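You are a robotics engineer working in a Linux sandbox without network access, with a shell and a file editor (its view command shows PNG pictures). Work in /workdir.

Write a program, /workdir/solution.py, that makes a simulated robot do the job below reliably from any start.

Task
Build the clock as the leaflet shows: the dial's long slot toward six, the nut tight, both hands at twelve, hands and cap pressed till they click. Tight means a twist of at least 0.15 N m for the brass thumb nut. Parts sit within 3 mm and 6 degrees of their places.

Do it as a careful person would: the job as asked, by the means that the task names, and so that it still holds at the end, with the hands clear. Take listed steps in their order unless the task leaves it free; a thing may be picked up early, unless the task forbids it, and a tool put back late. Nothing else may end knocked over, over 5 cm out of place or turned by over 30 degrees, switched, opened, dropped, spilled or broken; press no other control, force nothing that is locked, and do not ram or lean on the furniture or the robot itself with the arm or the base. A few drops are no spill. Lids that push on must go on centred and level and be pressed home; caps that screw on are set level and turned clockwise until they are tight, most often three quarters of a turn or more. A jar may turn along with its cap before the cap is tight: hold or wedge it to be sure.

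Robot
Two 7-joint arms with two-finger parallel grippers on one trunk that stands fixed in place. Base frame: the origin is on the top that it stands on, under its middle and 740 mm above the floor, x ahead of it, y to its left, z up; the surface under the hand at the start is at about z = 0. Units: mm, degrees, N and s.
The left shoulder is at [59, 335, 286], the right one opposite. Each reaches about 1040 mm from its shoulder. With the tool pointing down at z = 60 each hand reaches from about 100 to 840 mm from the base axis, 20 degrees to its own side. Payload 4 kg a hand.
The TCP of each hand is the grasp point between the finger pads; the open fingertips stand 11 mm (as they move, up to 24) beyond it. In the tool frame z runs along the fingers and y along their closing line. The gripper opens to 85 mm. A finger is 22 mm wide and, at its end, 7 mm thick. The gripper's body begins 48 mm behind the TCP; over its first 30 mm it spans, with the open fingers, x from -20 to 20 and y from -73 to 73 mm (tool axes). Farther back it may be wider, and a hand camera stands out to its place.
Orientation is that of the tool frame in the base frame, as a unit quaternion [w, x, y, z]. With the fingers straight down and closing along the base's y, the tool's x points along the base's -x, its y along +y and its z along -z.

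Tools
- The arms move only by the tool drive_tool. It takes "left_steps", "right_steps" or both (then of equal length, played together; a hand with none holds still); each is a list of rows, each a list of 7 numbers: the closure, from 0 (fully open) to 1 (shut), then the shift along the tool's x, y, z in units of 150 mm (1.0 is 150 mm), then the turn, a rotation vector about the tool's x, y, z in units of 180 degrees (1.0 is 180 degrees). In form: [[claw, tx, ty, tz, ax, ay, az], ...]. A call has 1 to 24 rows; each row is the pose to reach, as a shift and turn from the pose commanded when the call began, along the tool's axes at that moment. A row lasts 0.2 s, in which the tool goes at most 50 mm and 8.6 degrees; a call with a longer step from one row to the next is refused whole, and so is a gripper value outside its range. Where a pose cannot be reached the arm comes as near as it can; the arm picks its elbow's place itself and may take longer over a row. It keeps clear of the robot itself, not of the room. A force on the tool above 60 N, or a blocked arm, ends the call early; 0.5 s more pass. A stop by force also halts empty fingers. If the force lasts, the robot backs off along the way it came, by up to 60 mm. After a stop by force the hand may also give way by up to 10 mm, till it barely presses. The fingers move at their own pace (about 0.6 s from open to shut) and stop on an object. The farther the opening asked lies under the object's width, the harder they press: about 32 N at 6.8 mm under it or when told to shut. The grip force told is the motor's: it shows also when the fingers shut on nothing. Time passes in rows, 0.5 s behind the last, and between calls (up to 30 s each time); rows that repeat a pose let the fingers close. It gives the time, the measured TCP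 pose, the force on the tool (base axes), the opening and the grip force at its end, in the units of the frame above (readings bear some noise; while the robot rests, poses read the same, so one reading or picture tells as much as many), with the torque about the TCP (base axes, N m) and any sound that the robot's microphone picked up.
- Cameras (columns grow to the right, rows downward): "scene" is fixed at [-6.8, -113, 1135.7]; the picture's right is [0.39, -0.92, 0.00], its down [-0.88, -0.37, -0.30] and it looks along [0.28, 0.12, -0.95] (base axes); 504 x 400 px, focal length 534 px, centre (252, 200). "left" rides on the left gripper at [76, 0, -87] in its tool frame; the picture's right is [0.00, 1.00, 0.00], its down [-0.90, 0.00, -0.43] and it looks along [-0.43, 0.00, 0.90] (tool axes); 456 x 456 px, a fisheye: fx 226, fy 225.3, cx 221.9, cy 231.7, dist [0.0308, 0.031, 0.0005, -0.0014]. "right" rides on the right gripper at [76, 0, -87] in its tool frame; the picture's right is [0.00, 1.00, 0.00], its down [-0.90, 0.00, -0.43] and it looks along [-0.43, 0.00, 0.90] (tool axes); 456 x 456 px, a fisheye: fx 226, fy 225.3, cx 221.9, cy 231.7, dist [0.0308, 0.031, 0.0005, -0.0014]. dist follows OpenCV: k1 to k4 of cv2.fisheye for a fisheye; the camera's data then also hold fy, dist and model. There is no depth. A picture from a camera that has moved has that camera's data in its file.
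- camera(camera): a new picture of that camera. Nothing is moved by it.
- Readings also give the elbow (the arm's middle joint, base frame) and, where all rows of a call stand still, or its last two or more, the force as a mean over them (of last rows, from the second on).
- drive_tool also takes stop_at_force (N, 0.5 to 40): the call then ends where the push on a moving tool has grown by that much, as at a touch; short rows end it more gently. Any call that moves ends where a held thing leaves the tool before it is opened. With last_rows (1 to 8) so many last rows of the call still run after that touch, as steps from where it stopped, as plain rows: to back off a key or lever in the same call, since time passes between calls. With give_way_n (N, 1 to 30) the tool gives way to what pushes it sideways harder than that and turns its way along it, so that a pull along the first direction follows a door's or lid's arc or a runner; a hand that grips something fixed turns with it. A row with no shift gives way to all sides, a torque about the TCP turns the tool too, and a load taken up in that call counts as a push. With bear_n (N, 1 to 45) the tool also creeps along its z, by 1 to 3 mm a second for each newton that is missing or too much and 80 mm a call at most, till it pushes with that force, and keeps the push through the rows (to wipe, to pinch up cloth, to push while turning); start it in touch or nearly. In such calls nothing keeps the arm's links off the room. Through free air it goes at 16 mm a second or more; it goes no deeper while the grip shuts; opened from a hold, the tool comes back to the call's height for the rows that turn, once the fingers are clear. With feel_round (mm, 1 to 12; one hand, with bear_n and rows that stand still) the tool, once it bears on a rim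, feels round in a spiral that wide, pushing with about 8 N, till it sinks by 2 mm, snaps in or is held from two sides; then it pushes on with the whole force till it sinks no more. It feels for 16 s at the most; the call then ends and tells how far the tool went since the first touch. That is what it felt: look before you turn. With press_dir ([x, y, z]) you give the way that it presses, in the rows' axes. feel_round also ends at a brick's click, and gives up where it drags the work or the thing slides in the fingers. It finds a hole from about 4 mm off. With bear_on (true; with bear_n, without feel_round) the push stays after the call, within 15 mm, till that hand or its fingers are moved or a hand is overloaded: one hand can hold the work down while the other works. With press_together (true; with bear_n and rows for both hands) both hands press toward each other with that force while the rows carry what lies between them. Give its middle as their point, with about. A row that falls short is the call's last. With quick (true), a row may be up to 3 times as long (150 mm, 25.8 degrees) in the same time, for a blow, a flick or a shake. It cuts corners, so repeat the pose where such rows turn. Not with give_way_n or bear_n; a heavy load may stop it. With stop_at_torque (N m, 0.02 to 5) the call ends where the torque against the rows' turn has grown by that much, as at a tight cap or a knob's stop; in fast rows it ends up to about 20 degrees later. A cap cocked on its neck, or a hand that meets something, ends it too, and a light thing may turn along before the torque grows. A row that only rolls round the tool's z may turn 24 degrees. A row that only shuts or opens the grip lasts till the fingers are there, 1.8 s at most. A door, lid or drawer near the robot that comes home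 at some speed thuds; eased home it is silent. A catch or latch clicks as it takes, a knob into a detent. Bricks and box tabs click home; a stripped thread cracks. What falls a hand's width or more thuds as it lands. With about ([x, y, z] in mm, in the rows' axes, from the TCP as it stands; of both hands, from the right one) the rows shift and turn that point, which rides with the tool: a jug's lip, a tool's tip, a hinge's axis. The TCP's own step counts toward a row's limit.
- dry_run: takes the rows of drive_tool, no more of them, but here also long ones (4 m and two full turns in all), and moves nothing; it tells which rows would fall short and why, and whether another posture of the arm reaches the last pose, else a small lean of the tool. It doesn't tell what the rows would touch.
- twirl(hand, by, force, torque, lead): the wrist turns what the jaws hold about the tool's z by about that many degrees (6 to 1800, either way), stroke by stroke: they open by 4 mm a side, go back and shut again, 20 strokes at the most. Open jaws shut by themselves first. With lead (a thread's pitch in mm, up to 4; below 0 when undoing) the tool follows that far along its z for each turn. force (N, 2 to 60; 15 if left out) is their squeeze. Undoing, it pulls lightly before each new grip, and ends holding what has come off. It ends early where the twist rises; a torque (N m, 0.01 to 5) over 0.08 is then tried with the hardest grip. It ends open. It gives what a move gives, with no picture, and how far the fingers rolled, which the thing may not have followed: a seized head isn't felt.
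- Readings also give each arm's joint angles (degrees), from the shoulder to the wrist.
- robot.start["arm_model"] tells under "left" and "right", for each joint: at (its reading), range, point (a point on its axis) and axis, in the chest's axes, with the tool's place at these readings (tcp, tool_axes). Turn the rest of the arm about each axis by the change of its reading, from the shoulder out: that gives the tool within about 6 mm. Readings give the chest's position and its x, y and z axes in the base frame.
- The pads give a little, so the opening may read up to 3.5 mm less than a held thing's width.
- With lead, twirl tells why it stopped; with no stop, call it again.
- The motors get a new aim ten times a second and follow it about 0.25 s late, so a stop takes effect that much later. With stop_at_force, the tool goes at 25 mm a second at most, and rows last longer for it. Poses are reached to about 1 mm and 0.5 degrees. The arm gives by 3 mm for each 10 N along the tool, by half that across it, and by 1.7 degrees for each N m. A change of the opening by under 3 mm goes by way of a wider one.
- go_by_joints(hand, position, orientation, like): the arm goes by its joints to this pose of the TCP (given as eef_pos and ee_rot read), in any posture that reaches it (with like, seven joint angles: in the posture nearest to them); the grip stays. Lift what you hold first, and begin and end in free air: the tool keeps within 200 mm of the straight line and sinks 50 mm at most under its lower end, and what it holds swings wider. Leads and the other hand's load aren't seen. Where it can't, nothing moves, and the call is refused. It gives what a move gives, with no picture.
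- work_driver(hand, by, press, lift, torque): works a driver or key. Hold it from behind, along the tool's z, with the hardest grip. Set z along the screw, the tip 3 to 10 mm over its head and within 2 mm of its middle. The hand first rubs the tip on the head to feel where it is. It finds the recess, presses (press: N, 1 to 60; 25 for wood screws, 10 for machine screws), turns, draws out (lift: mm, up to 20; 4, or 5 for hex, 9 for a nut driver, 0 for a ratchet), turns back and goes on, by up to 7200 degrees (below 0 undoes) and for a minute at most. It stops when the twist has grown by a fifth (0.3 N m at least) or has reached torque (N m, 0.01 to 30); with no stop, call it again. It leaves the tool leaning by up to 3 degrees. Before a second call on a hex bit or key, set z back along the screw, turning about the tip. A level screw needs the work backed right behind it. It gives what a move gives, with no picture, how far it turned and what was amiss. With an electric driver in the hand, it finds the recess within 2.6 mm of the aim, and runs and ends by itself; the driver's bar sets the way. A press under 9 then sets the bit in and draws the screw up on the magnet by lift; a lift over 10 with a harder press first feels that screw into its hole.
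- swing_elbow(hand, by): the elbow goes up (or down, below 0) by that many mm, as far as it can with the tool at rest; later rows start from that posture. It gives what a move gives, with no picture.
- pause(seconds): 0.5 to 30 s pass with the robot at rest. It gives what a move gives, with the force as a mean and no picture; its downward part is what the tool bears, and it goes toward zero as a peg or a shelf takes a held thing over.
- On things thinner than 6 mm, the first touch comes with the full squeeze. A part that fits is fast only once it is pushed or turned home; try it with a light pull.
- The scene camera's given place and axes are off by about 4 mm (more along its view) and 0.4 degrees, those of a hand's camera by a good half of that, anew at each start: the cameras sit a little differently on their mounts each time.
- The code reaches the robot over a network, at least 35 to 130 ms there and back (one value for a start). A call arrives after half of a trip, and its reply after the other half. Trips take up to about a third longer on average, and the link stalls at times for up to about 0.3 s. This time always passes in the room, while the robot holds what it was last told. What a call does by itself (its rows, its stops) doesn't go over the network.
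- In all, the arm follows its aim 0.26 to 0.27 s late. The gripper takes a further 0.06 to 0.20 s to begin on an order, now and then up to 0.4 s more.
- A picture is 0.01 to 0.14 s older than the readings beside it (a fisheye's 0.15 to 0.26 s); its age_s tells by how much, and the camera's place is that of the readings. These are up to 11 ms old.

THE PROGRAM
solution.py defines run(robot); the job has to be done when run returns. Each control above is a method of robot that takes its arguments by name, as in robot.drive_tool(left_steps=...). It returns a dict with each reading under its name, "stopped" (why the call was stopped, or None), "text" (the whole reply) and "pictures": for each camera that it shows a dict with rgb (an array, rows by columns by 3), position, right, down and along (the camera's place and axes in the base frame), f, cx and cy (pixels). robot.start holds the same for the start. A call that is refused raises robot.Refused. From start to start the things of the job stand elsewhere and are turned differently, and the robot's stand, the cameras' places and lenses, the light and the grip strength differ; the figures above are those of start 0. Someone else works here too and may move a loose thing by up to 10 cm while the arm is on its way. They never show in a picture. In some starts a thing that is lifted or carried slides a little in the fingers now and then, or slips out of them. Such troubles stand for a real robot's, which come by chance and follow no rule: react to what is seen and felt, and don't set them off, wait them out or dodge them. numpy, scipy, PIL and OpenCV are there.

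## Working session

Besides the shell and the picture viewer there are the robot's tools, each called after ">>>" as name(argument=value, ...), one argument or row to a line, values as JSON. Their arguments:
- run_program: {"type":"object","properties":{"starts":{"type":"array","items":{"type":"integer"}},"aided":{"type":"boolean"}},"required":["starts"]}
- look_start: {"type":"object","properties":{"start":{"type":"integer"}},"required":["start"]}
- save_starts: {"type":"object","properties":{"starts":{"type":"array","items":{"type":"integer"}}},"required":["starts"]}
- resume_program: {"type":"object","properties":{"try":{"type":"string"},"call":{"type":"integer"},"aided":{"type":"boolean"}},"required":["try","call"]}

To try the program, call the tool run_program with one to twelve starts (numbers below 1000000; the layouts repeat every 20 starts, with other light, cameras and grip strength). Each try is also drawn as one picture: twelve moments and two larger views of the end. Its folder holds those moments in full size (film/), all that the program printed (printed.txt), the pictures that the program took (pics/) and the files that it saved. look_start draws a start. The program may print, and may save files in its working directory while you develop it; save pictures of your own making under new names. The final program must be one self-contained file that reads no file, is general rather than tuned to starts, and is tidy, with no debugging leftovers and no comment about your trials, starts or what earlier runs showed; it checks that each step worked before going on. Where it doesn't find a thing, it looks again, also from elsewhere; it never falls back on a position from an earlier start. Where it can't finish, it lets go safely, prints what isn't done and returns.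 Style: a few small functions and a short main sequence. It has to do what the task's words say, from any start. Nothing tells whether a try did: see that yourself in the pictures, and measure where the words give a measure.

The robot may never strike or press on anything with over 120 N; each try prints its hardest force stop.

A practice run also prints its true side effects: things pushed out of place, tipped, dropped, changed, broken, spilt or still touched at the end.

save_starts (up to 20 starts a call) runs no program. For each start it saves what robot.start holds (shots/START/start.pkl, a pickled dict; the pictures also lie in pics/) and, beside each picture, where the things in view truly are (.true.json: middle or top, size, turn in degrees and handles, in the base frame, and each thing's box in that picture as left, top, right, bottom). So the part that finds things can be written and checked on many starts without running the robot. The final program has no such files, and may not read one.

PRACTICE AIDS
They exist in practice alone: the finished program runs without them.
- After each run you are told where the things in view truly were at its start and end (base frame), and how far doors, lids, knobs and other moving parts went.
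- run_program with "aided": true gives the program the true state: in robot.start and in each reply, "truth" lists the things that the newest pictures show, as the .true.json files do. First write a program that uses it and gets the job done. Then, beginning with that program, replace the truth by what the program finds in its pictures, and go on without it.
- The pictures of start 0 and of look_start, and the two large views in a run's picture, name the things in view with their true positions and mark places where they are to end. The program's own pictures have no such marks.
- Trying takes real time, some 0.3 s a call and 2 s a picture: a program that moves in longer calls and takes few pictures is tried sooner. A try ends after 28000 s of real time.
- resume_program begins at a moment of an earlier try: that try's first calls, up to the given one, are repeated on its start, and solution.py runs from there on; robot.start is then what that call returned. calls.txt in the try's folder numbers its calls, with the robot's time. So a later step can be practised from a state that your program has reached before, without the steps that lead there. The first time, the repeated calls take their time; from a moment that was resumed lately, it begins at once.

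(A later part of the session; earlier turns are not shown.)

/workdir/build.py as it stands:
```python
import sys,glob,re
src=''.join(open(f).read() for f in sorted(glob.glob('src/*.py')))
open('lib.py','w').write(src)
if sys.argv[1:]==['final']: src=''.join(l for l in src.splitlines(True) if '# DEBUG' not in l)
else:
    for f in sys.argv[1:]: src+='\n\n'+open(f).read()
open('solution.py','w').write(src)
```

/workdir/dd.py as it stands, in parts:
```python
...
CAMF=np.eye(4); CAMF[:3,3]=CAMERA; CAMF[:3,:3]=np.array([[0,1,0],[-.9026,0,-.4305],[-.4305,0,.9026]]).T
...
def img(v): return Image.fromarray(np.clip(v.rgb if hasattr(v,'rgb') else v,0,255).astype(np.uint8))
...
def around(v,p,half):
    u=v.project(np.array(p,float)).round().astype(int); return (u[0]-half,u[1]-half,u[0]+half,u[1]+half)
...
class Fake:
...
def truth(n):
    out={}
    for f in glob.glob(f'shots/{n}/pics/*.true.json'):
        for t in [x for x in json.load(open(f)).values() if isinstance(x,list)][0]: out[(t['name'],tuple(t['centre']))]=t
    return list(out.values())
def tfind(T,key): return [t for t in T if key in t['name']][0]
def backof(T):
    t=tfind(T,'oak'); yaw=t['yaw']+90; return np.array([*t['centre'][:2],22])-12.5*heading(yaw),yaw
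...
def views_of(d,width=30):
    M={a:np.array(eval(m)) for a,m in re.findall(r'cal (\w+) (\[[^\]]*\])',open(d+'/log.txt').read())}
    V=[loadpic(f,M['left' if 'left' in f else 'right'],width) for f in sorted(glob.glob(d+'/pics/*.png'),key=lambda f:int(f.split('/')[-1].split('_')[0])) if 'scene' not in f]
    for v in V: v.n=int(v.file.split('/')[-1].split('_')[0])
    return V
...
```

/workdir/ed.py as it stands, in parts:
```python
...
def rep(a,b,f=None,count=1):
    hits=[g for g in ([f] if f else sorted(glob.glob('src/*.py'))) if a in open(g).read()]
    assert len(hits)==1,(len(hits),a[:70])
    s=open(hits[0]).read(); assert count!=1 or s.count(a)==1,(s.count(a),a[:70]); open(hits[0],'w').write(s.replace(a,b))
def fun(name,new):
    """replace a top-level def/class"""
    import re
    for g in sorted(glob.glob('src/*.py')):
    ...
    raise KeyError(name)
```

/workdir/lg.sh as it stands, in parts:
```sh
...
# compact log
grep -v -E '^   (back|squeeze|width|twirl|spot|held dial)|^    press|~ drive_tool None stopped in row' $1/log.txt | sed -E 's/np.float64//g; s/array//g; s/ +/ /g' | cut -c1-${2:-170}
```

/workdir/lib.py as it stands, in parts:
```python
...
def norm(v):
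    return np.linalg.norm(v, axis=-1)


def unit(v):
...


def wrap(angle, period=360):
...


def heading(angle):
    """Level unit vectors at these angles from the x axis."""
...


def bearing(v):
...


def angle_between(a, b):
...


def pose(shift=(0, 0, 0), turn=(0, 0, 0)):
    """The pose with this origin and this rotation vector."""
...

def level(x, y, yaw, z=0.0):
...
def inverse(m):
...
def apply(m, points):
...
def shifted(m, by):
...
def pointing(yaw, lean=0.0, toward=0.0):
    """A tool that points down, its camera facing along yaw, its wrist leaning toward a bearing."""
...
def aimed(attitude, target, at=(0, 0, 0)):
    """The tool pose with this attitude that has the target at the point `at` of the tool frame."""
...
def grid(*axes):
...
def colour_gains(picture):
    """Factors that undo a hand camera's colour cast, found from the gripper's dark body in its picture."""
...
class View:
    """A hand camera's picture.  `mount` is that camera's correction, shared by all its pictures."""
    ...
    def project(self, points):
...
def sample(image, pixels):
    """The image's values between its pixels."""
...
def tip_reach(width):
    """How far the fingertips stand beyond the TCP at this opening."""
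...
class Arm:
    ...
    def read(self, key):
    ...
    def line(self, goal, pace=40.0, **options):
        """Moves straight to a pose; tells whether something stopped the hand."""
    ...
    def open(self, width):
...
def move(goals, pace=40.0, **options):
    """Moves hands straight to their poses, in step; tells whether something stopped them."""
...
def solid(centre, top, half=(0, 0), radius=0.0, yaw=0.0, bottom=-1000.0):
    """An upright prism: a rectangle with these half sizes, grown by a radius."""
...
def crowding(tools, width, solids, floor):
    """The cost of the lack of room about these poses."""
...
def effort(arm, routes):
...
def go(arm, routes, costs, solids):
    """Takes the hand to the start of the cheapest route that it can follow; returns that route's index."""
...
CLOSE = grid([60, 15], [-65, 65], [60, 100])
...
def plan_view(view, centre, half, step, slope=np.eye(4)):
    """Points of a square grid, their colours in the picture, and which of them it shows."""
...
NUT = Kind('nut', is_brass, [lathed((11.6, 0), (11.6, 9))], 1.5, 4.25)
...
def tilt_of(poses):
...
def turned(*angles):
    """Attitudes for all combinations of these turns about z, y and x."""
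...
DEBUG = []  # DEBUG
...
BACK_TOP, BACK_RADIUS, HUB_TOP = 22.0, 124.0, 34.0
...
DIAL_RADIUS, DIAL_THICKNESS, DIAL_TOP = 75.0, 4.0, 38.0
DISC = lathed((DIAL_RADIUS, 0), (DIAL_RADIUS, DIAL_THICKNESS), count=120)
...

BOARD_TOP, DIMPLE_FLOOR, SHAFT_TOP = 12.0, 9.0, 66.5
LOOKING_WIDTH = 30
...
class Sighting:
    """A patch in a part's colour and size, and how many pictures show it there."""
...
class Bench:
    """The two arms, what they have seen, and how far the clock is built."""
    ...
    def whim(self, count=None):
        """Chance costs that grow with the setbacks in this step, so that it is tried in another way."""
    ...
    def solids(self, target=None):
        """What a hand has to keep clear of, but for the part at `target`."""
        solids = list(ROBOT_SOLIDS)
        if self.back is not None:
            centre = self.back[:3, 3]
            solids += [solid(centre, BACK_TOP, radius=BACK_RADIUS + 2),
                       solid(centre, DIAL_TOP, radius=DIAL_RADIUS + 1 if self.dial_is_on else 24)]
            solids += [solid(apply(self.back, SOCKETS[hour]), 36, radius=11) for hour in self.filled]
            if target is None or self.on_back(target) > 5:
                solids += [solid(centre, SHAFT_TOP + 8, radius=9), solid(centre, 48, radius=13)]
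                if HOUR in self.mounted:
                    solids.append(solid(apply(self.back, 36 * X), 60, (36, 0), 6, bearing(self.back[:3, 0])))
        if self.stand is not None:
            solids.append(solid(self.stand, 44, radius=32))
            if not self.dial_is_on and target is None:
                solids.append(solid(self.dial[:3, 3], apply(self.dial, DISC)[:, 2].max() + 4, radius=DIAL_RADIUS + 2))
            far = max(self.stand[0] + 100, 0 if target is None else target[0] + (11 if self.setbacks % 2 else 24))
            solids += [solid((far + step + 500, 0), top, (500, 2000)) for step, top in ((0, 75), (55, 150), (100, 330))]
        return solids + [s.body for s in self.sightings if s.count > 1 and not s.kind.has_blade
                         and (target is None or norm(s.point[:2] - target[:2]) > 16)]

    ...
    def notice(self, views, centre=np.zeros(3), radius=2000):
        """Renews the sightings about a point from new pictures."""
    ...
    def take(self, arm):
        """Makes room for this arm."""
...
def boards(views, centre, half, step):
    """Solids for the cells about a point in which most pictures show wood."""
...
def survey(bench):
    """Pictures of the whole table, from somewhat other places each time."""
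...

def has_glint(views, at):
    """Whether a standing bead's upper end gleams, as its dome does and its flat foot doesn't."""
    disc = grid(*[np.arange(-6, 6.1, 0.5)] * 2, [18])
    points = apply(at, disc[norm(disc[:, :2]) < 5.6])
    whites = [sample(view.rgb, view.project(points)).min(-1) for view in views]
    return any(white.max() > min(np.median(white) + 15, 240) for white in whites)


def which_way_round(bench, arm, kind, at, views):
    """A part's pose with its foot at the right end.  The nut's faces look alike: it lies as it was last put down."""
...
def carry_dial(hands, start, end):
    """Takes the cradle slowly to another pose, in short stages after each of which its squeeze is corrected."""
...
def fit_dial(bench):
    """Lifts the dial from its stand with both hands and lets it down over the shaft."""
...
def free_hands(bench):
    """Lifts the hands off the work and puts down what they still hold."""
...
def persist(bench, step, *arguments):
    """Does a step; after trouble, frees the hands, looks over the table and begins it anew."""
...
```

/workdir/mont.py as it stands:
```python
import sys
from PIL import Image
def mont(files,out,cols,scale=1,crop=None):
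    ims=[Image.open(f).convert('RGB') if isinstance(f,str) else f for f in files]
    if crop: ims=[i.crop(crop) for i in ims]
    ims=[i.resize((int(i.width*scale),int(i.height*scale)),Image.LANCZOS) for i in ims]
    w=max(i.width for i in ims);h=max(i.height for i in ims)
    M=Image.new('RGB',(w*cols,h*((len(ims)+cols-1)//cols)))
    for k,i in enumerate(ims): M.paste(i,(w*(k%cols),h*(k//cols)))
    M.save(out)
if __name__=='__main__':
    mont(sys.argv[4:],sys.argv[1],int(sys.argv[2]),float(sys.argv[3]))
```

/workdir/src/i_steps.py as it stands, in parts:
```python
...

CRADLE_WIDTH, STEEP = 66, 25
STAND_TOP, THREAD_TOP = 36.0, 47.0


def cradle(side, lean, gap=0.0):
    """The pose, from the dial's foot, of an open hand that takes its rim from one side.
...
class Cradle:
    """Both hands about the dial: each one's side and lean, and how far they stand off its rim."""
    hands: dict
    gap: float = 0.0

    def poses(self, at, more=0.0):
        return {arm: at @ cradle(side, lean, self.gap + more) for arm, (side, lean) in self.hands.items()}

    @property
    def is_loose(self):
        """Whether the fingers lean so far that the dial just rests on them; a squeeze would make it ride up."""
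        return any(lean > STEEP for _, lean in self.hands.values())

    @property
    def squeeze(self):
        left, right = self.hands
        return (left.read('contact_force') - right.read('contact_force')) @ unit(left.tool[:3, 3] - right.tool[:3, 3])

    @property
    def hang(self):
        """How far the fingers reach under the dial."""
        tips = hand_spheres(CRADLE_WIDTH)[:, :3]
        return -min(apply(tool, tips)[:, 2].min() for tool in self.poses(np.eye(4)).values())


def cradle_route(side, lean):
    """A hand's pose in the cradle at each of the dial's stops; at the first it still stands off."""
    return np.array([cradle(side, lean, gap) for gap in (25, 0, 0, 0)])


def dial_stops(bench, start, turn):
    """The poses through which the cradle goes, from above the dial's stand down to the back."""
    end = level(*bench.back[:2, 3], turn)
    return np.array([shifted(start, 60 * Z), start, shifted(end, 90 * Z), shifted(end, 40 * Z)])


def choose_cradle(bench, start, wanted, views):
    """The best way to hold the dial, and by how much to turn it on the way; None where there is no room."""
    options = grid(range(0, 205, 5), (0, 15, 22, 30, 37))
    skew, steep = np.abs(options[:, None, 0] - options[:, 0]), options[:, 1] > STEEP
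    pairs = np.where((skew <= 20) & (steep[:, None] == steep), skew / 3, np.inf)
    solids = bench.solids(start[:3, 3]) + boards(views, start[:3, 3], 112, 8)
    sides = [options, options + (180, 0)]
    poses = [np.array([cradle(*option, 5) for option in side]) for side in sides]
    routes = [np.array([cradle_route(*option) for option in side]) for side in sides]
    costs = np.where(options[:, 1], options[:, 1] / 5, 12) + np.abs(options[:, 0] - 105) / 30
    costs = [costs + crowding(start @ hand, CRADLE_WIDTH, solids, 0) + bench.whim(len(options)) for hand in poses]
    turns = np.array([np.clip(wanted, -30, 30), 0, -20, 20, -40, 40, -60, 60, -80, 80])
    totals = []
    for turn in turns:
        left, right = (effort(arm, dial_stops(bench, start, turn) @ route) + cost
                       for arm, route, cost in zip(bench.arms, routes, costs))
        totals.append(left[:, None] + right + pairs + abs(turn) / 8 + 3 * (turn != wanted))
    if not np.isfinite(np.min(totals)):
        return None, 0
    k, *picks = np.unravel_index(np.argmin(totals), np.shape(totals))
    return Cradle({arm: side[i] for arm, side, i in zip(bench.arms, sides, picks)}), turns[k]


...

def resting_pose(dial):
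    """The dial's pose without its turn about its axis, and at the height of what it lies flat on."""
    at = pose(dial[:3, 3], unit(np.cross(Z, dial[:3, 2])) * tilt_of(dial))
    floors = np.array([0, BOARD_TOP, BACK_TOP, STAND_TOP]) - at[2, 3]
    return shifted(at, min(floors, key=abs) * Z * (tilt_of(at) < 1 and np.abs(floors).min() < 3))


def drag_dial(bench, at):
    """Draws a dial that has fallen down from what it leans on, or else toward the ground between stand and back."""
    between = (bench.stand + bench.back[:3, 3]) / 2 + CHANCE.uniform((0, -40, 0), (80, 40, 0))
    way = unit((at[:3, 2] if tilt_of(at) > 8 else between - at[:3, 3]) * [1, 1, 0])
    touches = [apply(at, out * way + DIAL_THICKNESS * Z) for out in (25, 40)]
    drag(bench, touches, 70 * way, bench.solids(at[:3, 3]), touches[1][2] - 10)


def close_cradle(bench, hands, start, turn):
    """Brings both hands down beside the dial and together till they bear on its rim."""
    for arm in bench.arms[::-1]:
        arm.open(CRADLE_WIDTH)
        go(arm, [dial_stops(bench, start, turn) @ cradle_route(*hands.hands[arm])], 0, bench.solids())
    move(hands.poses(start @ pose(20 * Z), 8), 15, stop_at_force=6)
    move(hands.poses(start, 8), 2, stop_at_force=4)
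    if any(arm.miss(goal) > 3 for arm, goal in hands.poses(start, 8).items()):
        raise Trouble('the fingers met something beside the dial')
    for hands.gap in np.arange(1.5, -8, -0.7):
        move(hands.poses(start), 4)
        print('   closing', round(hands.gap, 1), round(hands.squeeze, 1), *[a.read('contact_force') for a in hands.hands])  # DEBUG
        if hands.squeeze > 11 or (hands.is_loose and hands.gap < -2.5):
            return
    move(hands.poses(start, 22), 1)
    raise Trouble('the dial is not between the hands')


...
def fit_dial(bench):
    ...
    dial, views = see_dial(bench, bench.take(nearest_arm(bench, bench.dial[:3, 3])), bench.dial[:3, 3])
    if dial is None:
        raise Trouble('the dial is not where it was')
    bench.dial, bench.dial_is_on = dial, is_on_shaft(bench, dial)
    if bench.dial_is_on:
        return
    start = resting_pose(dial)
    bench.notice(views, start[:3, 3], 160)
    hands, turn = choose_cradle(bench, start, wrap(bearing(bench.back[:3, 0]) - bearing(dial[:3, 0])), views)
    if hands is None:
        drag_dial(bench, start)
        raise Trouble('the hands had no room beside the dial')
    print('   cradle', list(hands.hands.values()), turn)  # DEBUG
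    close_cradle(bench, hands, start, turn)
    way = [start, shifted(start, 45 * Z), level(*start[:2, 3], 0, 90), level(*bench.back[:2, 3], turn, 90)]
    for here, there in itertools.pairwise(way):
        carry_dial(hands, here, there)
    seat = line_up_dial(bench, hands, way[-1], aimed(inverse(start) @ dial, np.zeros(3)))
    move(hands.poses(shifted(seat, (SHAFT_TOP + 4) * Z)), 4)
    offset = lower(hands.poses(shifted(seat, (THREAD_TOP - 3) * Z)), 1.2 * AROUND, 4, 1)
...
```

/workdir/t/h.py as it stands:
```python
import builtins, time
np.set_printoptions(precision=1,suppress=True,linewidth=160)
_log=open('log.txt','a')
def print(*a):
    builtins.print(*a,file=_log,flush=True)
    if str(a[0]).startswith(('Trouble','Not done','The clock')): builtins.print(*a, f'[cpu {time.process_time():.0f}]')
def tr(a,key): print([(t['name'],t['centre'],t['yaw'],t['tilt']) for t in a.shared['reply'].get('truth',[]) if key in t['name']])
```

View /workdir/v/a.png

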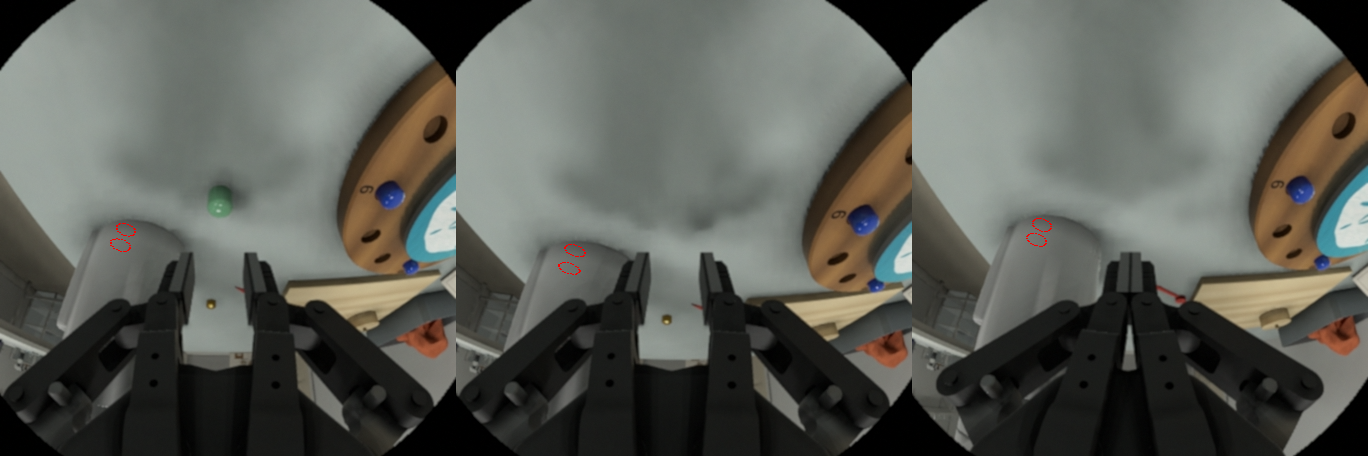

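```bash
cd /workdir; for r in runs/0{45,48,53,57,62}_*; do grep -H -E '^   ends' $r/log.txt | sed -E 's/np.float64//g; s/.log.txt:  *ends//; s/runs.//' | tr '\n' ' '; done; echo; ls -d runs/0{45,48,53,57,62}_*/pics | wc -l; for r in runs/0{45,48,53,57,62}_*; do echo -n "$(ls $r/pics | wc -l) "; done
```

```text
045_start84 [0.64, 0.84] [(1.0), (1.0)] 048_start82 [0.66, 0.62] [(1.0), (0.0)] 048_start88 [0.92, 0.78] [(0.0), (1.0)] 048_start88 [0.87, 0.68] [(1.0), (1.0)] 048_start88 [0.69, 0.61] [(2.0), (1.0)] 048_start88 [0.94, 0.68] [(3.0), (1.0)] 048_start88 [0.76, 0.84] [(0.0), (3.0)] 048_start97 [0.76, 0.82] [(0.0), (1.0)] 048_start98 [0.76, 0.69] [(0.0), (0.0)] 048_start98 [0.82, 0.62] [(0.0), (1.0)] 048_start98 [0.87, 0.6] [(0.0), (1.0)] 053_start102 [0.81, 0.58] [(1.0), (1.0)] 053_start108 [0.74, 0.92] [(1.0), (0.0)] 053_start108 [0.97, 0.68] [(0.0), (2.0)] 053_start108 [0.71, 0.6] [(1.0), (3.0)] 053_start108 [0.83, 0.71] [(1.0), (0.0)] 053_start108 [0.89, 0.8] [(1.0), (1.0)] 053_start117 [0.95, 0.81] [(1.0), (2.0)] 053_start135 [0.79, 0.76] [(2.0), (1.0)] 053_start135 [0.9, 0.68] [(1.0), (0.0)] 057_start122 [0.87, 0.71] [(1.0), (2.0)] 057_start124 [0.84, 0.7] [(1.0), (0.0)] 057_start125 [0.75, 0.74] [(1.0), (2.0)] 057_start125 [0.75, 0.62] [(0.0), (0.0)] 062_start130 [0.91, 0.71] [(0.0), (1.0)] 062_start134 [0.9, 0.74] [(2.0), (2.0)] 062_start137 [0.49, 0.48] [(0.0), (1.0)] 062_start137 [0.74, 0.94] [(0.0), (2.0)] 062_start138 [0.85, 0.66] [(1.0), (2.0)] 062_start138 [0.79, 0.74] [(0.0), (2.0)] 062_start155 [0.64, 0.63] [(0.0), (0.0)] 
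47
226 226 244 248 252 256 294 274 170 170 242 284 328 220 224 330 268 224 256 280 236 268 306 256 236 260 408 278 374 282 240 260 256 170 326 482 228 242 248 338 244 232 190 260 386 226 988 
```

```bash
cd /workdir && cat > t/beads.py <<'P'
from dd import *
import sys,glob,re,pickle
out=[]
for d in sorted(glob.glob('runs/04[58]_*')+glob.glob('runs/05[37]_*')+glob.glob('runs/062_*')):
    log=open(d+'/log.txt').read()
    saws=re.findall(r'saw (\w+) bead (\w+) \[([^\]]*)\] \(array\(\[([^\]]*)\]\), np.float64\(([\d.]+)\)\)',log)
    V=views_of(d)[2:]
    k0=0
    for col,arm,pt,at,tilt in saws:
        pt=np.array(pt.split(),float); at=np.array(at.split(','),float)
        hit=[k for k,v in enumerate(V) if k>=k0 and arm in v.file and norm(CLOSE-apply(inverse(v.tool),pt)).min()<7]
        if not hit: continue
        k=hit[0]; ks=[k,k+1]
        mid=at+[0,0,9.4]
        while ks[-1]+1<len(V) and len(ks)<4 and arm in V[ks[-1]+1].file and norm(CLOSE-apply(inverse(V[ks[-1]+1].tool),mid)).min()<16: ks.append(ks[-1]+1)
        k0=ks[-1]+1
        out.append(dict(run=d[5:],col=col,at=at,tilt=float(tilt),pt=pt,files=[V[k].file for k in ks],mount=V[k].mount.copy()))
pickle.dump(out,open('data/beads.pkl','wb')); print(len(out),sum(o['tilt']==0 for o in out), sum(len(o['files'])>2 and o['tilt']==0 for o in out))
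P
time python3 -c "exec(open('t/beads.py').read())"
```

```text
540 509 0
real	4m27.217s
user	4m8.931s
sys	0m7.681s
```

```bash
cd /workdir && cat > t/beads2.py <<'P'
from dd import *
import pickle,functools
B=[b for b in pickle.load(open('data/beads.pkl','rb')) if b['tilt']==0]
G={}
def load(f,mount):
    c=json.load(open(f[:-4]+'.json')); c['rgb']=np.array(Image.open(f).convert('RGB'))
    key=f.rsplit('/',1)[0]+'/00*_'+f.split('_')[-1]
    if key not in G: G[key]=colour_gains({'rgb':np.array(Image.open(sorted(glob.glob(key))[0]).convert('RGB'))})
    v=View(c,G[key],mount,None,30); v.tool=v.given@inverse(CAMF); v.file=f; return v
def crop(v,at,half=18,s=3):
    return img(v).crop(around(v,at+[0,0,11],half)).resize((2*half*s,)*2,Image.BICUBIC)
P
cat > /tmp/a.py <<'P'
exec(open('t/beads2.py').read())
S=[b for b in B if np.abs(b['pt'][2]-8)<0.1 or b['pt'][2]>20]
print(len(S))
ims=[]
for b in S:
    for f in b['files']:
        im=crop(load(f,b['mount']),b['at']); ImageDraw.Draw(im).text((1,1),b['run'].replace('start',''),fill='yellow'); ims.append(im)
mont(ims,'v/a.png',12,1)
P
time python3 -c "exec(open('/tmp/a.py').read())"
```

```text
19
real	0m2.350s
user	0m2.173s
sys	0m0.231s
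```

View /workdir/v/a.png

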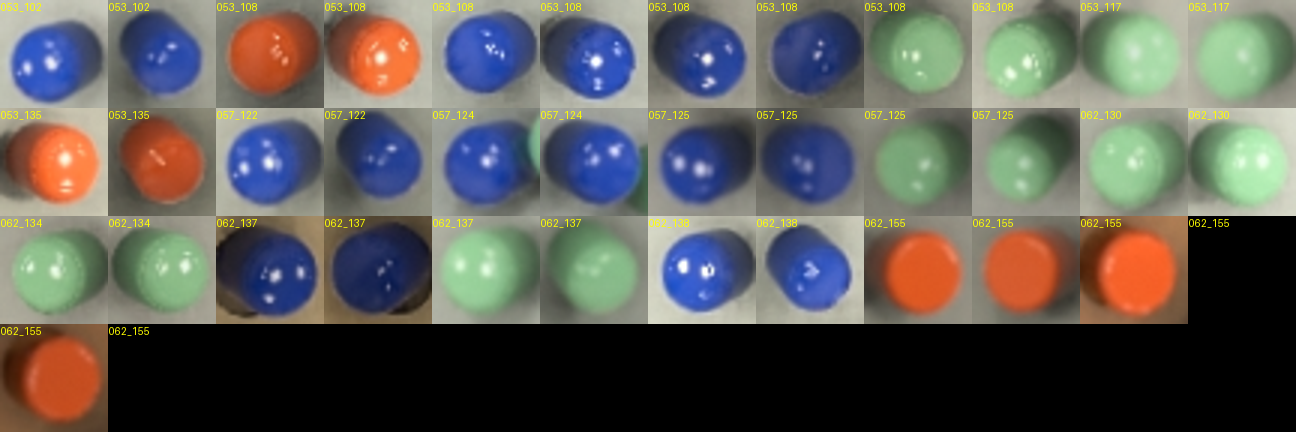

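```bash
cd /workdir && cat > /tmp/a.py <<'P'
exec(open('t/beads2.py').read())
def stats(v,at):
    t=np.arange(-8,8.1,0.5); disc=grid(t,t,[18]); r=norm(disc[:,:2]).reshape(len(t),-1)
    w=sample(v.rgb,v.project(at+disc)).min(-1).reshape(len(t),-1)
    hat=w-ndimage.grey_opening(w,size=(9,9))
    return [w[r<5.6].max()-np.median(w[r<5.6]), w[r<4.5].max()-np.median(w[r<4.5]), hat[r<4.5].max(), hat[r<5.5].max(), np.median(w[r<4.5])]
R=[]
for b in B:
    b['s']=np.array([stats(load(f,b['mount']),b['at']) for f in b['files']])
inv=[b for b in B if b['run']=='062_start155' and b['col']=='orange']
for b in inv: print(b['at'],b['s'].round().tolist(),b['files'])
up=[b for b in B if not(b['run']=='062_start155' and b['col']=='orange')]
S=np.array([b['s'].max(0) for b in up]); S2=np.array([b['s'].min(0) for b in up])
print(np.percentile(S,[0,0.5,1,2,5,50],axis=0)); print(np.percentile(S2,[0,0.5,1,2,5,50],axis=0))
ims=[]
for i in np.argsort(S[:,2])[:18]:
    b=up[i]
    for f,s in zip(b['files'],b['s']):
        im=crop(load(f,b['mount']),b['at']); ImageDraw.Draw(im).text((1,1),b['run'].replace('start','')+' %.0f'%s[2],fill='red'); ims.append(im)
mont(ims,'v/a.png',12,1)
P
time python3 -c "exec(open('/tmp/a.py').read())"
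```

```text
[369.  258.7   1.6] [[37.0, 6.0, 2.0, 2.0, 36.0], [8.0, 2.0, 3.0, 3.0, 46.0]] ['runs/062_start155/pics/324_left.png', 'runs/062_start155/pics/328_left.png']
[ 449.8 -230.5   19.3] [[14.0, 4.0, 2.0, 3.0, 41.0], [0.0, 0.0, 1.0, 2.0, 154.0]] ['runs/062_start155/pics/352_right.png', 'runs/062_start155/pics/359_left.png']
[367.  241.3   3.3] [[50.0, 14.0, 2.0, 12.0, 55.0], [8.0, 3.0, 2.0, 3.0, 48.0]] ['runs/062_start155/pics/457_left.png', 'runs/062_start155/pics/460_left.png']
[ 450.7 -229.3   18. ] [[12.0, 3.0, 3.0, 3.0, 32.0], [1.0, 1.0, 1.0, 1.0, 0.0]] ['runs/062_start155/pics/481_right.png', 'runs/062_start155/pics/488_left.png']
[[ 36.29  20.36  26.02  33.33  33.84]
 [ 39.74  31.34  30.79  40.83  37.32]
 [ 40.81  36.82  36.66  41.67  38.14]
 [ 46.48  40.34  41.7   45.34  42.43]
 [ 53.52  51.73  53.46  54.34  47.13]
 [ 99.59  99.16 100.6  101.7  131.08]]
[[ 12.74   4.24   3.7   13.43  28.63]
 [ 17.84   5.63   5.24  19.14  31.51]
 [ 18.19   6.84   6.44  21.65  32.49]
 [ 20.29   9.02   9.52  22.83  34.31]
 [ 25.39  17.44  18.81  26.65  37.46]
 [ 62.63  55.75  58.46  65.17 103.45]]
real	0m38.293s
user	0m32.026s
sys	0m5.661s
```

View /workdir/v/a.png

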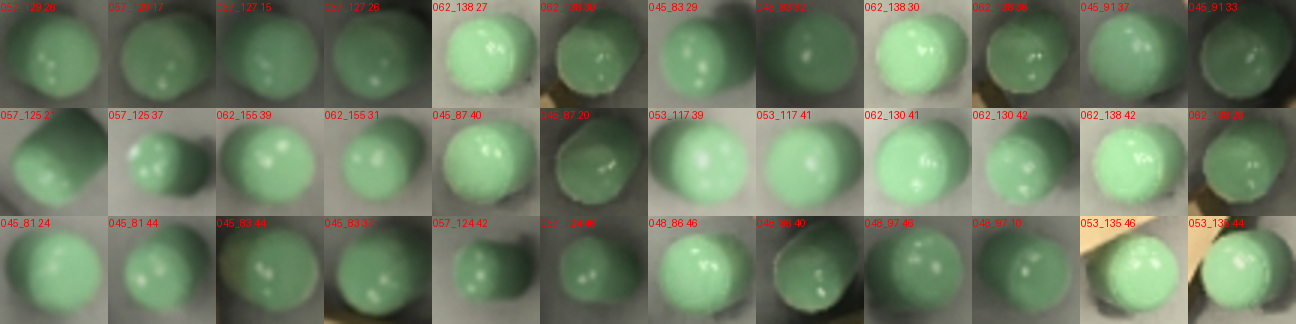

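```bash
cd /workdir && cat ed.py && cat > /tmp/e.py <<'P'
exec(open('ed.py').read())
fun('has_glint','''def has_glint(views, at):
    """Whether a standing bead's upper end shows a small bright spot, as its dome does and its flat foot doesn't."""
    for view in views:
        points, rgb, _ = plan_view(view, apply(at, 18 * Z), 8, 0.5)
        spots = ndimage.white_tophat(rgb.min(-1), 9)
        if spots[norm(points - apply(at, 18 * Z)) < 4.5].max() > 14:
            return True
    return False
''')
rep('''CRADLE_WIDTH, STEEP = 66, 25
STAND_TOP, THREAD_TOP = 36.0, 47.0
''','''CRADLE_WIDTH, STEEP, THREAD_TOP = 66, 25, 47.0
HOLDS = ((0, -0.8), (0, 2), (0, 6), (0, 12), (15, 7), (18, 13), (22, 7), (22, 12), (30, 9), (37, 9))
''')
rep("BOARD_TOP, DIMPLE_FLOOR, SHAFT_TOP = 12.0, 9.0, 66.5","BOARD_TOP, DIMPLE_FLOOR, STAND_TOP, SHAFT_TOP = 12.0, 9.0, 36.0, 66.5")
rep("            solids.append(solid(self.stand, 44, radius=32))\n","            solids += [solid(self.stand, STAND_TOP, radius=32), solid(self.stand, STAND_TOP + 8, radius=7)]\n")
fun('cradle','''def cradle(at, side, lean, depth, gap=0.0):
    """The pose of an open hand that takes the dial's rim from one side, its fingertips this deep under the foot.

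    Leaning fingers reach under the dial and bear it on their edges; upright ones just pinch it.
    """
    chord, way = at[:3, :3] @ heading(side + 90), 1 if lean else -1
    attitude = turned([bearing(chord) - 90], [0], [90 - angle_between(chord, Z)])[0] @ pointing(90 - 90 * way, lean)
    touch = apply(at, heading(side) * np.sqrt(DIAL_RADIUS ** 2 - CRADLE_WIDTH ** 2 / 4))
    return aimed(attitude, touch + gap * unit(np.cross(chord, Z)), (11 * way, 0, tip_reach(CRADLE_WIDTH) - depth))
''')
rep('''    """Both hands about the dial: each one's side and lean, and how far they stand off its rim."""''','''    """Both hands about the dial: each one's side, lean and depth, and how far they stand off its rim."""''')
rep("return {arm: at @ cradle(side, lean, self.gap + more) for arm, (side, lean) in self.hands.items()}","return {arm: cradle(at, *hold, self.gap + more) for arm, hold in self.hands.items()}")
rep("for _, lean in self.hands.values())","for _, lean, _ in self.hands.values())")
fun('dial_stops','')
fun('cradle_route','''def cradle_route(bench, start, turn, hold):
    """The poses through which a hand goes with the dial: from above its place, and down to the back."""
    end = level(*bench.back[:2, 3], turn)
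    return [cradle(shifted(start, 60 * Z), *hold, 25)] + [cradle(at, *hold) for at in
                                                          (start, shifted(end, 90 * Z), shifted(end, 40 * Z))]


def roomy_holds(bench, start, sides, solids):
    """The holds (side, lean, depth) for which there is room beside the dial, and their costs."""
    holds = np.array([(side, *hold) for side in sides for hold in HOLDS])
    tools = np.array([[cradle(start, *hold, gap) for gap in (0, 7)] for hold in holds])
    costs = np.where(holds[:, 1], holds[:, 1] / 5, 11) - holds[:, 2] + crowding(tools, CRADLE_WIDTH, solids, 0).max(1)
    return holds[np.isfinite(costs)], (costs + 2 * bench.whim(len(costs)))[np.isfinite(costs)]
''')
fun('choose_cradle','''def choose_cradle(bench, start, wanted, solids):
    """The best way to hold the dial, and by how much to turn it on the way; None where there is no room."""
    holds, costs = zip(*(roomy_holds(bench, start, first + np.arange(0, 205, 5), solids) for first in (0, 180)))
    left, right = holds[0][:, None], holds[1][None]
    skew, alike = np.abs(left[..., 0] + 180 - right[..., 0]), (left[..., 1] > STEEP) == (right[..., 1] > STEEP)
    pairs = np.where((skew <= 20) & alike, skew / 3 + np.abs(left[..., 0] - 105) / 15, np.inf)
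    best, found = np.inf, (None, 0)
    for turn in (np.clip(wanted, -30, 30), 0, -20, 20, -40, 40, -60, 60, -80, 80)[:10 * np.isfinite(pairs).any()]:
        left, right = (cost + effort(arm, np.array([cradle_route(bench, start, turn, hold) for hold in options]))
                       for arm, options, cost in zip(bench.arms, holds, costs))
        totals = left[:, None] + right + pairs + abs(turn) / 8 + 3 * (turn != wanted)
        if totals.min() < best:
            picks = zip(bench.arms, holds, np.unravel_index(totals.argmin(), totals.shape))
            best, found = totals.min(), (Cradle({arm: options[i] for arm, options, i in picks}), turn)
    return found
''')
fun('resting_pose','''def resting_pose(dial):
    """The dial's pose without its turn about its axis, and with its lowest point on what that is near to."""
    at = pose(dial[:3, 3], unit(np.cross(Z, dial[:3, 2])) * tilt_of(dial))
    floors = np.array([0, BOARD_TOP, BACK_TOP, STAND_TOP]) - apply(at, DISC)[:, 2].min()
    return shifted(at, min(floors, key=abs) * Z * (np.abs(floors).min() < 3))
''')
fun('drag_dial','''def shove_dial(bench, start, solids):
    """Pushes a fallen dial by its rim, off what it leans on and toward the open table before the back."""
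    holds, costs = roomy_holds(bench, start, np.arange(0, 360, 10), solids)
    steps = -55 * heading(holds[:, 0])
    way = unit(bench.back[:3, 3] * [0, 1, 0] + (280, -220, 0) - start[:3, 3]) + 4 * start[:3, 2]
    tools = np.array([cradle(start, *hold, 7) for hold in holds]).reshape(-1, 4, 4)
    routes = np.stack([shifted(tools, 60 * Z), tools, shifted(tools, steps / 2), shifted(tools, steps)], 1)
    costs += crowding(routes[:, 2:], CRADLE_WIDTH, solids, 0).clip(max=15).sum(1) - steps @ way / 2
    arm = bench.take(min(bench.arms, key=lambda arm: (costs + effort(arm, routes)).min()))
    arm.open(CRADLE_WIDTH)
    route = routes[go(arm, routes, costs, bench.solids())]
    arm.line(route[1], 3, stop_at_force=4)
    arm.line(route[3], 3, stop_at_force=8)
    print('   shove', arm.name, (route[3] - route[1])[:3, 3], (arm.tool - route[3])[:3, 3], arm.read('contact_force'))  # DEBUG
    arm.line(shifted(arm.aim, (route[1] - route[3])[:3, 3] / 8), 3)
''')
rep("go(arm, [dial_stops(bench, start, turn) @ cradle_route(*hands.hands[arm])], 0, bench.solids())","go(arm, [cradle_route(bench, start, turn, hands.hands[arm])], 0, bench.solids())")
rep("move(hands.poses(start @ pose(20 * Z), 8), 15, stop_at_force=6)","move(hands.poses(shifted(start, 25 * Z), 8), 15, stop_at_force=6)")
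rep('''    hands, turn = choose_cradle(bench, start, wrap(bearing(bench.back[:3, 0]) - bearing(dial[:3, 0])), views)
    if hands is None:
        drag_dial(bench, start)
''','''    solids = bench.solids(start[:3, 3]) + boards(views, start[:3, 3], 112, 8)
    hands, turn = choose_cradle(bench, start, wrap(bearing(bench.back[:3, 0]) - bearing(dial[:3, 0])), solids)
    if hands is None:
        shove_dial(bench, start, solids)
''')
P
python3 -c "exec(open('/tmp/e.py').read())" && python3 build.py t/h.py && sed -n 1,130p src/i_steps.py
```

```text
import glob
def rep(a,b,f=None,count=1):
    hits=[g for g in ([f] if f else sorted(glob.glob('src/*.py'))) if a in open(g).read()]
    assert len(hits)==1,(len(hits),a[:70])
    s=open(hits[0]).read(); assert count!=1 or s.count(a)==1,(s.count(a),a[:70]); open(hits[0],'w').write(s.replace(a,b))
def fun(name,new):
    """replace a top-level def/class"""
    import re
    for g in sorted(glob.glob('src/*.py')):
        s=open(g).read(); m=re.search(r'^(@dataclass[^\n]*\n)?(def|class) '+name+r'\b.*?(?=^\n\n\S|\Z)',s,re.S|re.M)
        if m: open(g,'w').write(s[:m.start()]+(new.strip('\n')+'\n' if new else '')+s[m.end()+(0 if new else 2):]); return
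    raise KeyError(name)


# ---------------------------------------------------------------- the dial

CRADLE_WIDTH, STEEP, THREAD_TOP = 66, 25, 47.0
HOLDS = ((0, -0.8), (0, 2), (0, 6), (0, 12), (15, 7), (18, 13), (22, 7), (22, 12), (30, 9), (37, 9))


def cradle(at, side, lean, depth, gap=0.0):
    """The pose of an open hand that takes the dial's rim from one side, its fingertips this deep under the foot.

    Leaning fingers reach under the dial and bear it on their edges; upright ones just pinch it.
    """
    chord, way = at[:3, :3] @ heading(side + 90), 1 if lean else -1
    attitude = turned([bearing(chord) - 90], [0], [90 - angle_between(chord, Z)])[0] @ pointing(90 - 90 * way, lean)
    touch = apply(at, heading(side) * np.sqrt(DIAL_RADIUS ** 2 - CRADLE_WIDTH ** 2 / 4))
    return aimed(attitude, touch + gap * unit(np.cross(chord, Z)), (11 * way, 0, tip_reach(CRADLE_WIDTH) - depth))


@dataclass
class Cradle:
    """Both hands about the dial: each one's side, lean and depth, and how far they stand off its rim."""
    hands: dict
    gap: float = 0.0

    def poses(self, at, more=0.0):
        return {arm: cradle(at, *hold, self.gap + more) for arm, hold in self.hands.items()}

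    @property
    def is_loose(self):
        """Whether the fingers lean so far that the dial just rests on them; a squeeze would make it ride up."""
        return any(lean > STEEP for _, lean, _ in self.hands.values())

    @property
    def squeeze(self):
        left, right = self.hands
        return (left.read('contact_force') - right.read('contact_force')) @ unit(left.tool[:3, 3] - right.tool[:3, 3])

    @property
    def hang(self):
        """How far the fingers reach under the dial."""
        tips = hand_spheres(CRADLE_WIDTH)[:, :3]
        return -min(apply(tool, tips)[:, 2].min() for tool in self.poses(np.eye(4)).values())


def cradle_route(bench, start, turn, hold):
    """The poses through which a hand goes with the dial: from above its place, and down to the back."""
    end = level(*bench.back[:2, 3], turn)
    return [cradle(shifted(start, 60 * Z), *hold, 25)] + [cradle(at, *hold) for at in
                                                          (start, shifted(end, 90 * Z), shifted(end, 40 * Z))]


def roomy_holds(bench, start, sides, solids):
    """The holds (side, lean, depth) for which there is room beside the dial, and their costs."""
    holds = np.array([(side, *hold) for side in sides for hold in HOLDS])
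    tools = np.array([[cradle(start, *hold, gap) for gap in (0, 7)] for hold in holds])
    costs = np.where(holds[:, 1], holds[:, 1] / 5, 11) - holds[:, 2] + crowding(tools, CRADLE_WIDTH, solids, 0).max(1)
    return holds[np.isfinite(costs)], (costs + 2 * bench.whim(len(costs)))[np.isfinite(costs)]


def choose_cradle(bench, start, wanted, solids):
    """The best way to hold the dial, and by how much to turn it on the way; None where there is no room."""
    holds, costs = zip(*(roomy_holds(bench, start, first + np.arange(0, 205, 5), solids) for first in (0, 180)))
    left, right = holds[0][:, None], holds[1][None]
    skew, alike = np.abs(left[..., 0] + 180 - right[..., 0]), (left[..., 1] > STEEP) == (right[..., 1] > STEEP)
    pairs = np.where((skew <= 20) & alike, skew / 3 + np.abs(left[..., 0] - 105) / 15, np.inf)
    best, found = np.inf, (None, 0)
    for turn in (np.clip(wanted, -30, 30), 0, -20, 20, -40, 40, -60, 60, -80, 80)[:10 * np.isfinite(pairs).any()]:
        left, right = (cost + effort(arm, np.array([cradle_route(bench, start, turn, hold) for hold in options]))
                       for arm, options, cost in zip(bench.arms, holds, costs))
        totals = left[:, None] + right + pairs + abs(turn) / 8 + 3 * (turn != wanted)
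        if totals.min() < best:
            picks = zip(bench.arms, holds, np.unravel_index(totals.argmin(), totals.shape))
            best, found = totals.min(), (Cradle({arm: options[i] for arm, options, i in picks}), turn)
    return found


def see_dial(bench, arm, near):
    """The pose of the dial that lies about here, or None; and the two pictures taken of it."""
    views = two_looks(bench, arm, near, 45)
    return measure_dial(views, near), views


def is_on_shaft(bench, dial):
    return dial is not None and norm(dial[:3, 3] - bench.back[:3, 3] - HUB_TOP * Z) < 4


def resting_pose(dial):
    """The dial's pose without its turn about its axis, and with its lowest point on what that is near to."""
    at = pose(dial[:3, 3], unit(np.cross(Z, dial[:3, 2])) * tilt_of(dial))
    floors = np.array([0, BOARD_TOP, BACK_TOP, STAND_TOP]) - apply(at, DISC)[:, 2].min()
    return shifted(at, min(floors, key=abs) * Z * (np.abs(floors).min() < 3))


def shove_dial(bench, start, solids):
    """Pushes a fallen dial by its rim, off what it leans on and toward the open table before the back."""
    holds, costs = roomy_holds(bench, start, np.arange(0, 360, 10), solids)
    steps = -55 * heading(holds[:, 0])
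    way = unit(bench.back[:3, 3] * [0, 1, 0] + (280, -220, 0) - start[:3, 3]) + 4 * start[:3, 2]
    tools = np.array([cradle(start, *hold, 7) for hold in holds]).reshape(-1, 4, 4)
    routes = np.stack([shifted(tools, 60 * Z), tools, shifted(tools, steps / 2), shifted(tools, steps)], 1)
    costs += crowding(routes[:, 2:], CRADLE_WIDTH, solids, 0).clip(max=15).sum(1) - steps @ way / 2
    arm = bench.take(min(bench.arms, key=lambda arm: (costs + effort(arm, routes)).min()))
    arm.open(CRADLE_WIDTH)
    route = routes[go(arm, routes, costs, bench.solids())]
    arm.line(route[1], 3, stop_at_force=4)
    arm.line(route[3], 3, stop_at_force=8)
    print('   shove', arm.name, (route[3] - route[1])[:3, 3], (arm.tool - route[3])[:3, 3], arm.read('contact_force'))  # DEBUG
    arm.line(shifted(arm.aim, (route[1] - route[3])[:3, 3] / 8), 3)


def close_cradle(bench, hands, start, turn):
    """Brings both hands down beside the dial and together till they bear on its rim."""
    for arm in bench.arms[::-1]:
        arm.open(CRADLE_WIDTH)
        go(arm, [cradle_route(bench, start, turn, hands.hands[arm])], 0, bench.solids())
    move(hands.poses(shifted(start, 25 * Z), 8), 15, stop_at_force=6)
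    move(hands.poses(start, 8), 2, stop_at_force=4)
    if any(arm.miss(goal) > 3 for arm, goal in hands.poses(start, 8).items()):
        raise Trouble('the fingers met something beside the dial')
    for hands.gap in np.arange(1.5, -8, -0.7):
        move(hands.poses(start), 4)
        print('   closing', round(hands.gap, 1), round(hands.squeeze, 1), *[a.read('contact_force') for a in hands.hands])  # DEBUG
        if hands.squeeze > 11 or (hands.is_loose and hands.gap < -2.5):
            return
    move(hands.poses(start, 22), 1)
    raise Trouble('the dial is not between the hands')


def carry_dial(hands, start, end):
```

```bash
cd /workdir && cat > /tmp/e.py <<'P'
exec(open('ed.py').read())
rep("(np.abs(floors).min() < 3))","(np.abs(floors).min() < 2.3))")
P
python3 -c "exec(open('/tmp/e.py').read())" && python3 build.py t/h.py && cat > t/q3.py <<'P'
from dd import *
import time
def bench_for(n,back,stand):
    F=Fake(n); B=Bench(F); B.back=level(*back); B.stand=np.array([*stand,36.]); B.dial=pose(B.stand); return B
def board(stand): return [solid((stand[0]-60,stand[1]+35),12,(120,135))]
for n in (0,2,6,7,8,13,15,16,17):
    T=truth(n); c,yaw=backof(T); st=tfind(T,'dial')['centre'][:2]
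    B=bench_for(n,(c[0],c[1],yaw),st); t=time.time()
    h,turn=choose_cradle(B,pose((*st,36)),0.0,B.solids(B.stand)+board(st))
    print(n,st,h and [x.tolist() for x in h.hands.values()],turn,round(time.time()-t,1))
B=bench_for(16,(351.5,-30,0),(413,-345)); B.sightings=[Sighting(NUT,np.array([425,-206,10.]),[],3)]
for at in (pose((408,-290,31.4),15*unit(np.cross(Z,[-19,67,0]))),pose((381,-117,25.5),6.8*unit(np.cross(Z,[30,-88,0]))),pose((388,-177,22)),pose((400,-235,12)),pose((330,-110,32),25*X)):
    h,turn=choose_cradle(B,at,0.0,B.solids(at[:3,3])+board((413,-345)))
    print(at[:3,3],h and [x.tolist() for x in h.hands.values()],turn)
P
time python3 -c "exec(open('t/q3.py').read())"
```

```text
0 [413.0, -395.0] [[110.0, 18.0, 13.0], [290.0, 18.0, 13.0]] 0.0 6.7
2 [363.0, -395.0] [[105.0, 18.0, 13.0], [285.0, 18.0, 13.0]] 0.0 5.3
6 [313.0, -445.0] [[105.0, 18.0, 13.0], [285.0, 18.0, 13.0]] 20 5.4
7 [413.0, -495.0] [[105.0, 22.0, 12.0], [285.0, 18.0, 13.0]] 0.0 6.4
8 [313.0, -445.0] [[105.0, 18.0, 13.0], [285.0, 18.0, 13.0]] 20 6.3
13 [413.0, -445.0] [[105.0, 18.0, 13.0], [285.0, 18.0, 13.0]] 0.0 6.0
15 [413.0, -545.0] [[100.0, 37.0, 9.0], [280.0, 30.0, 9.0]] 0.0 6.1
16 [413.0, -345.0] [[105.0, 18.0, 13.0], [285.0, 18.0, 13.0]] 0.0 6.2
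17 [413.0, -445.0] [[105.0, 18.0, 13.0], [285.0, 18.0, 13.0]] 0.0 6.8
[ 408.  -290.    31.4] [[90.0, 0.0, -0.8], [270.0, 18.0, 13.0]] 0.0
[ 381.  -117.    25.5] [[110.0, 0.0, 6.0], [290.0, 0.0, 2.0]] 0.0
[ 388. -177.   22.] [[105.0, 0.0, -0.8], [285.0, 0.0, 6.0]] 0.0
[ 400. -235.   12.] None 0
[ 330. -110.   32.] [[165.0, 18.0, 13.0], [345.0, 0.0, 6.0]] 0.0
real	1m4.459s
user	1m3.593s
sys	0m0.755s
```

```bash
cd /workdir && cat > t/e68.py <<'E'
class Dropped(BaseException): pass
def run(robot):
    global line_up_dial
    B=Bench(robot); persist(B,get_bearings)
    rng=np.random.default_rng(int(abs(B.stand[1])*7+B.back[0,3]*100))
    real=line_up_dial
    shares=list((rng.uniform(0,1/3)+np.arange(3)/3)[rng.permutation(3)]*0.9+0.1)
    def drop(bench,hands,at,grip):
        s=shares.pop(0); p=B.stand+(B.back[:3,3]-B.stand)*s
        there=level(*p[:2],bearing(at[:3,0]),90); carry_dial(hands,at,there)
        move(hands.poses(there@pose(turn=rng.uniform(-4,4,3)),12),12)
        r=robot.camera(camera='scene')
        builtins.print('drop',round(s,2),[(t['centre'],t['tilt']) for t in r.get('truth',[]) if 'dial' in t['name']],B.shared['reply']['time'])
        print('== drop',round(s,2),[(t['centre'],t['tilt']) for t in r.get('truth',[]) if 'dial' in t['name']])
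        raise Dropped
    first=0
    while True:
        line_up_dial=drop if shares else real
        for B.setbacks in range(first,6):
            try:
                if B.setbacks: free_hands(B); survey(B); B.notice(B.overviews)
                fit_dial(B); builtins.print('dial on',B.shared['reply']['time']); return
            except Trouble as t: print(f'Trouble: {t}')
            except Dropped: break
        else:
            builtins.print('GAVE UP'); return
        first=1
E
python3 build.py t/h.py t/e68.py
```

```text
(no output)
```

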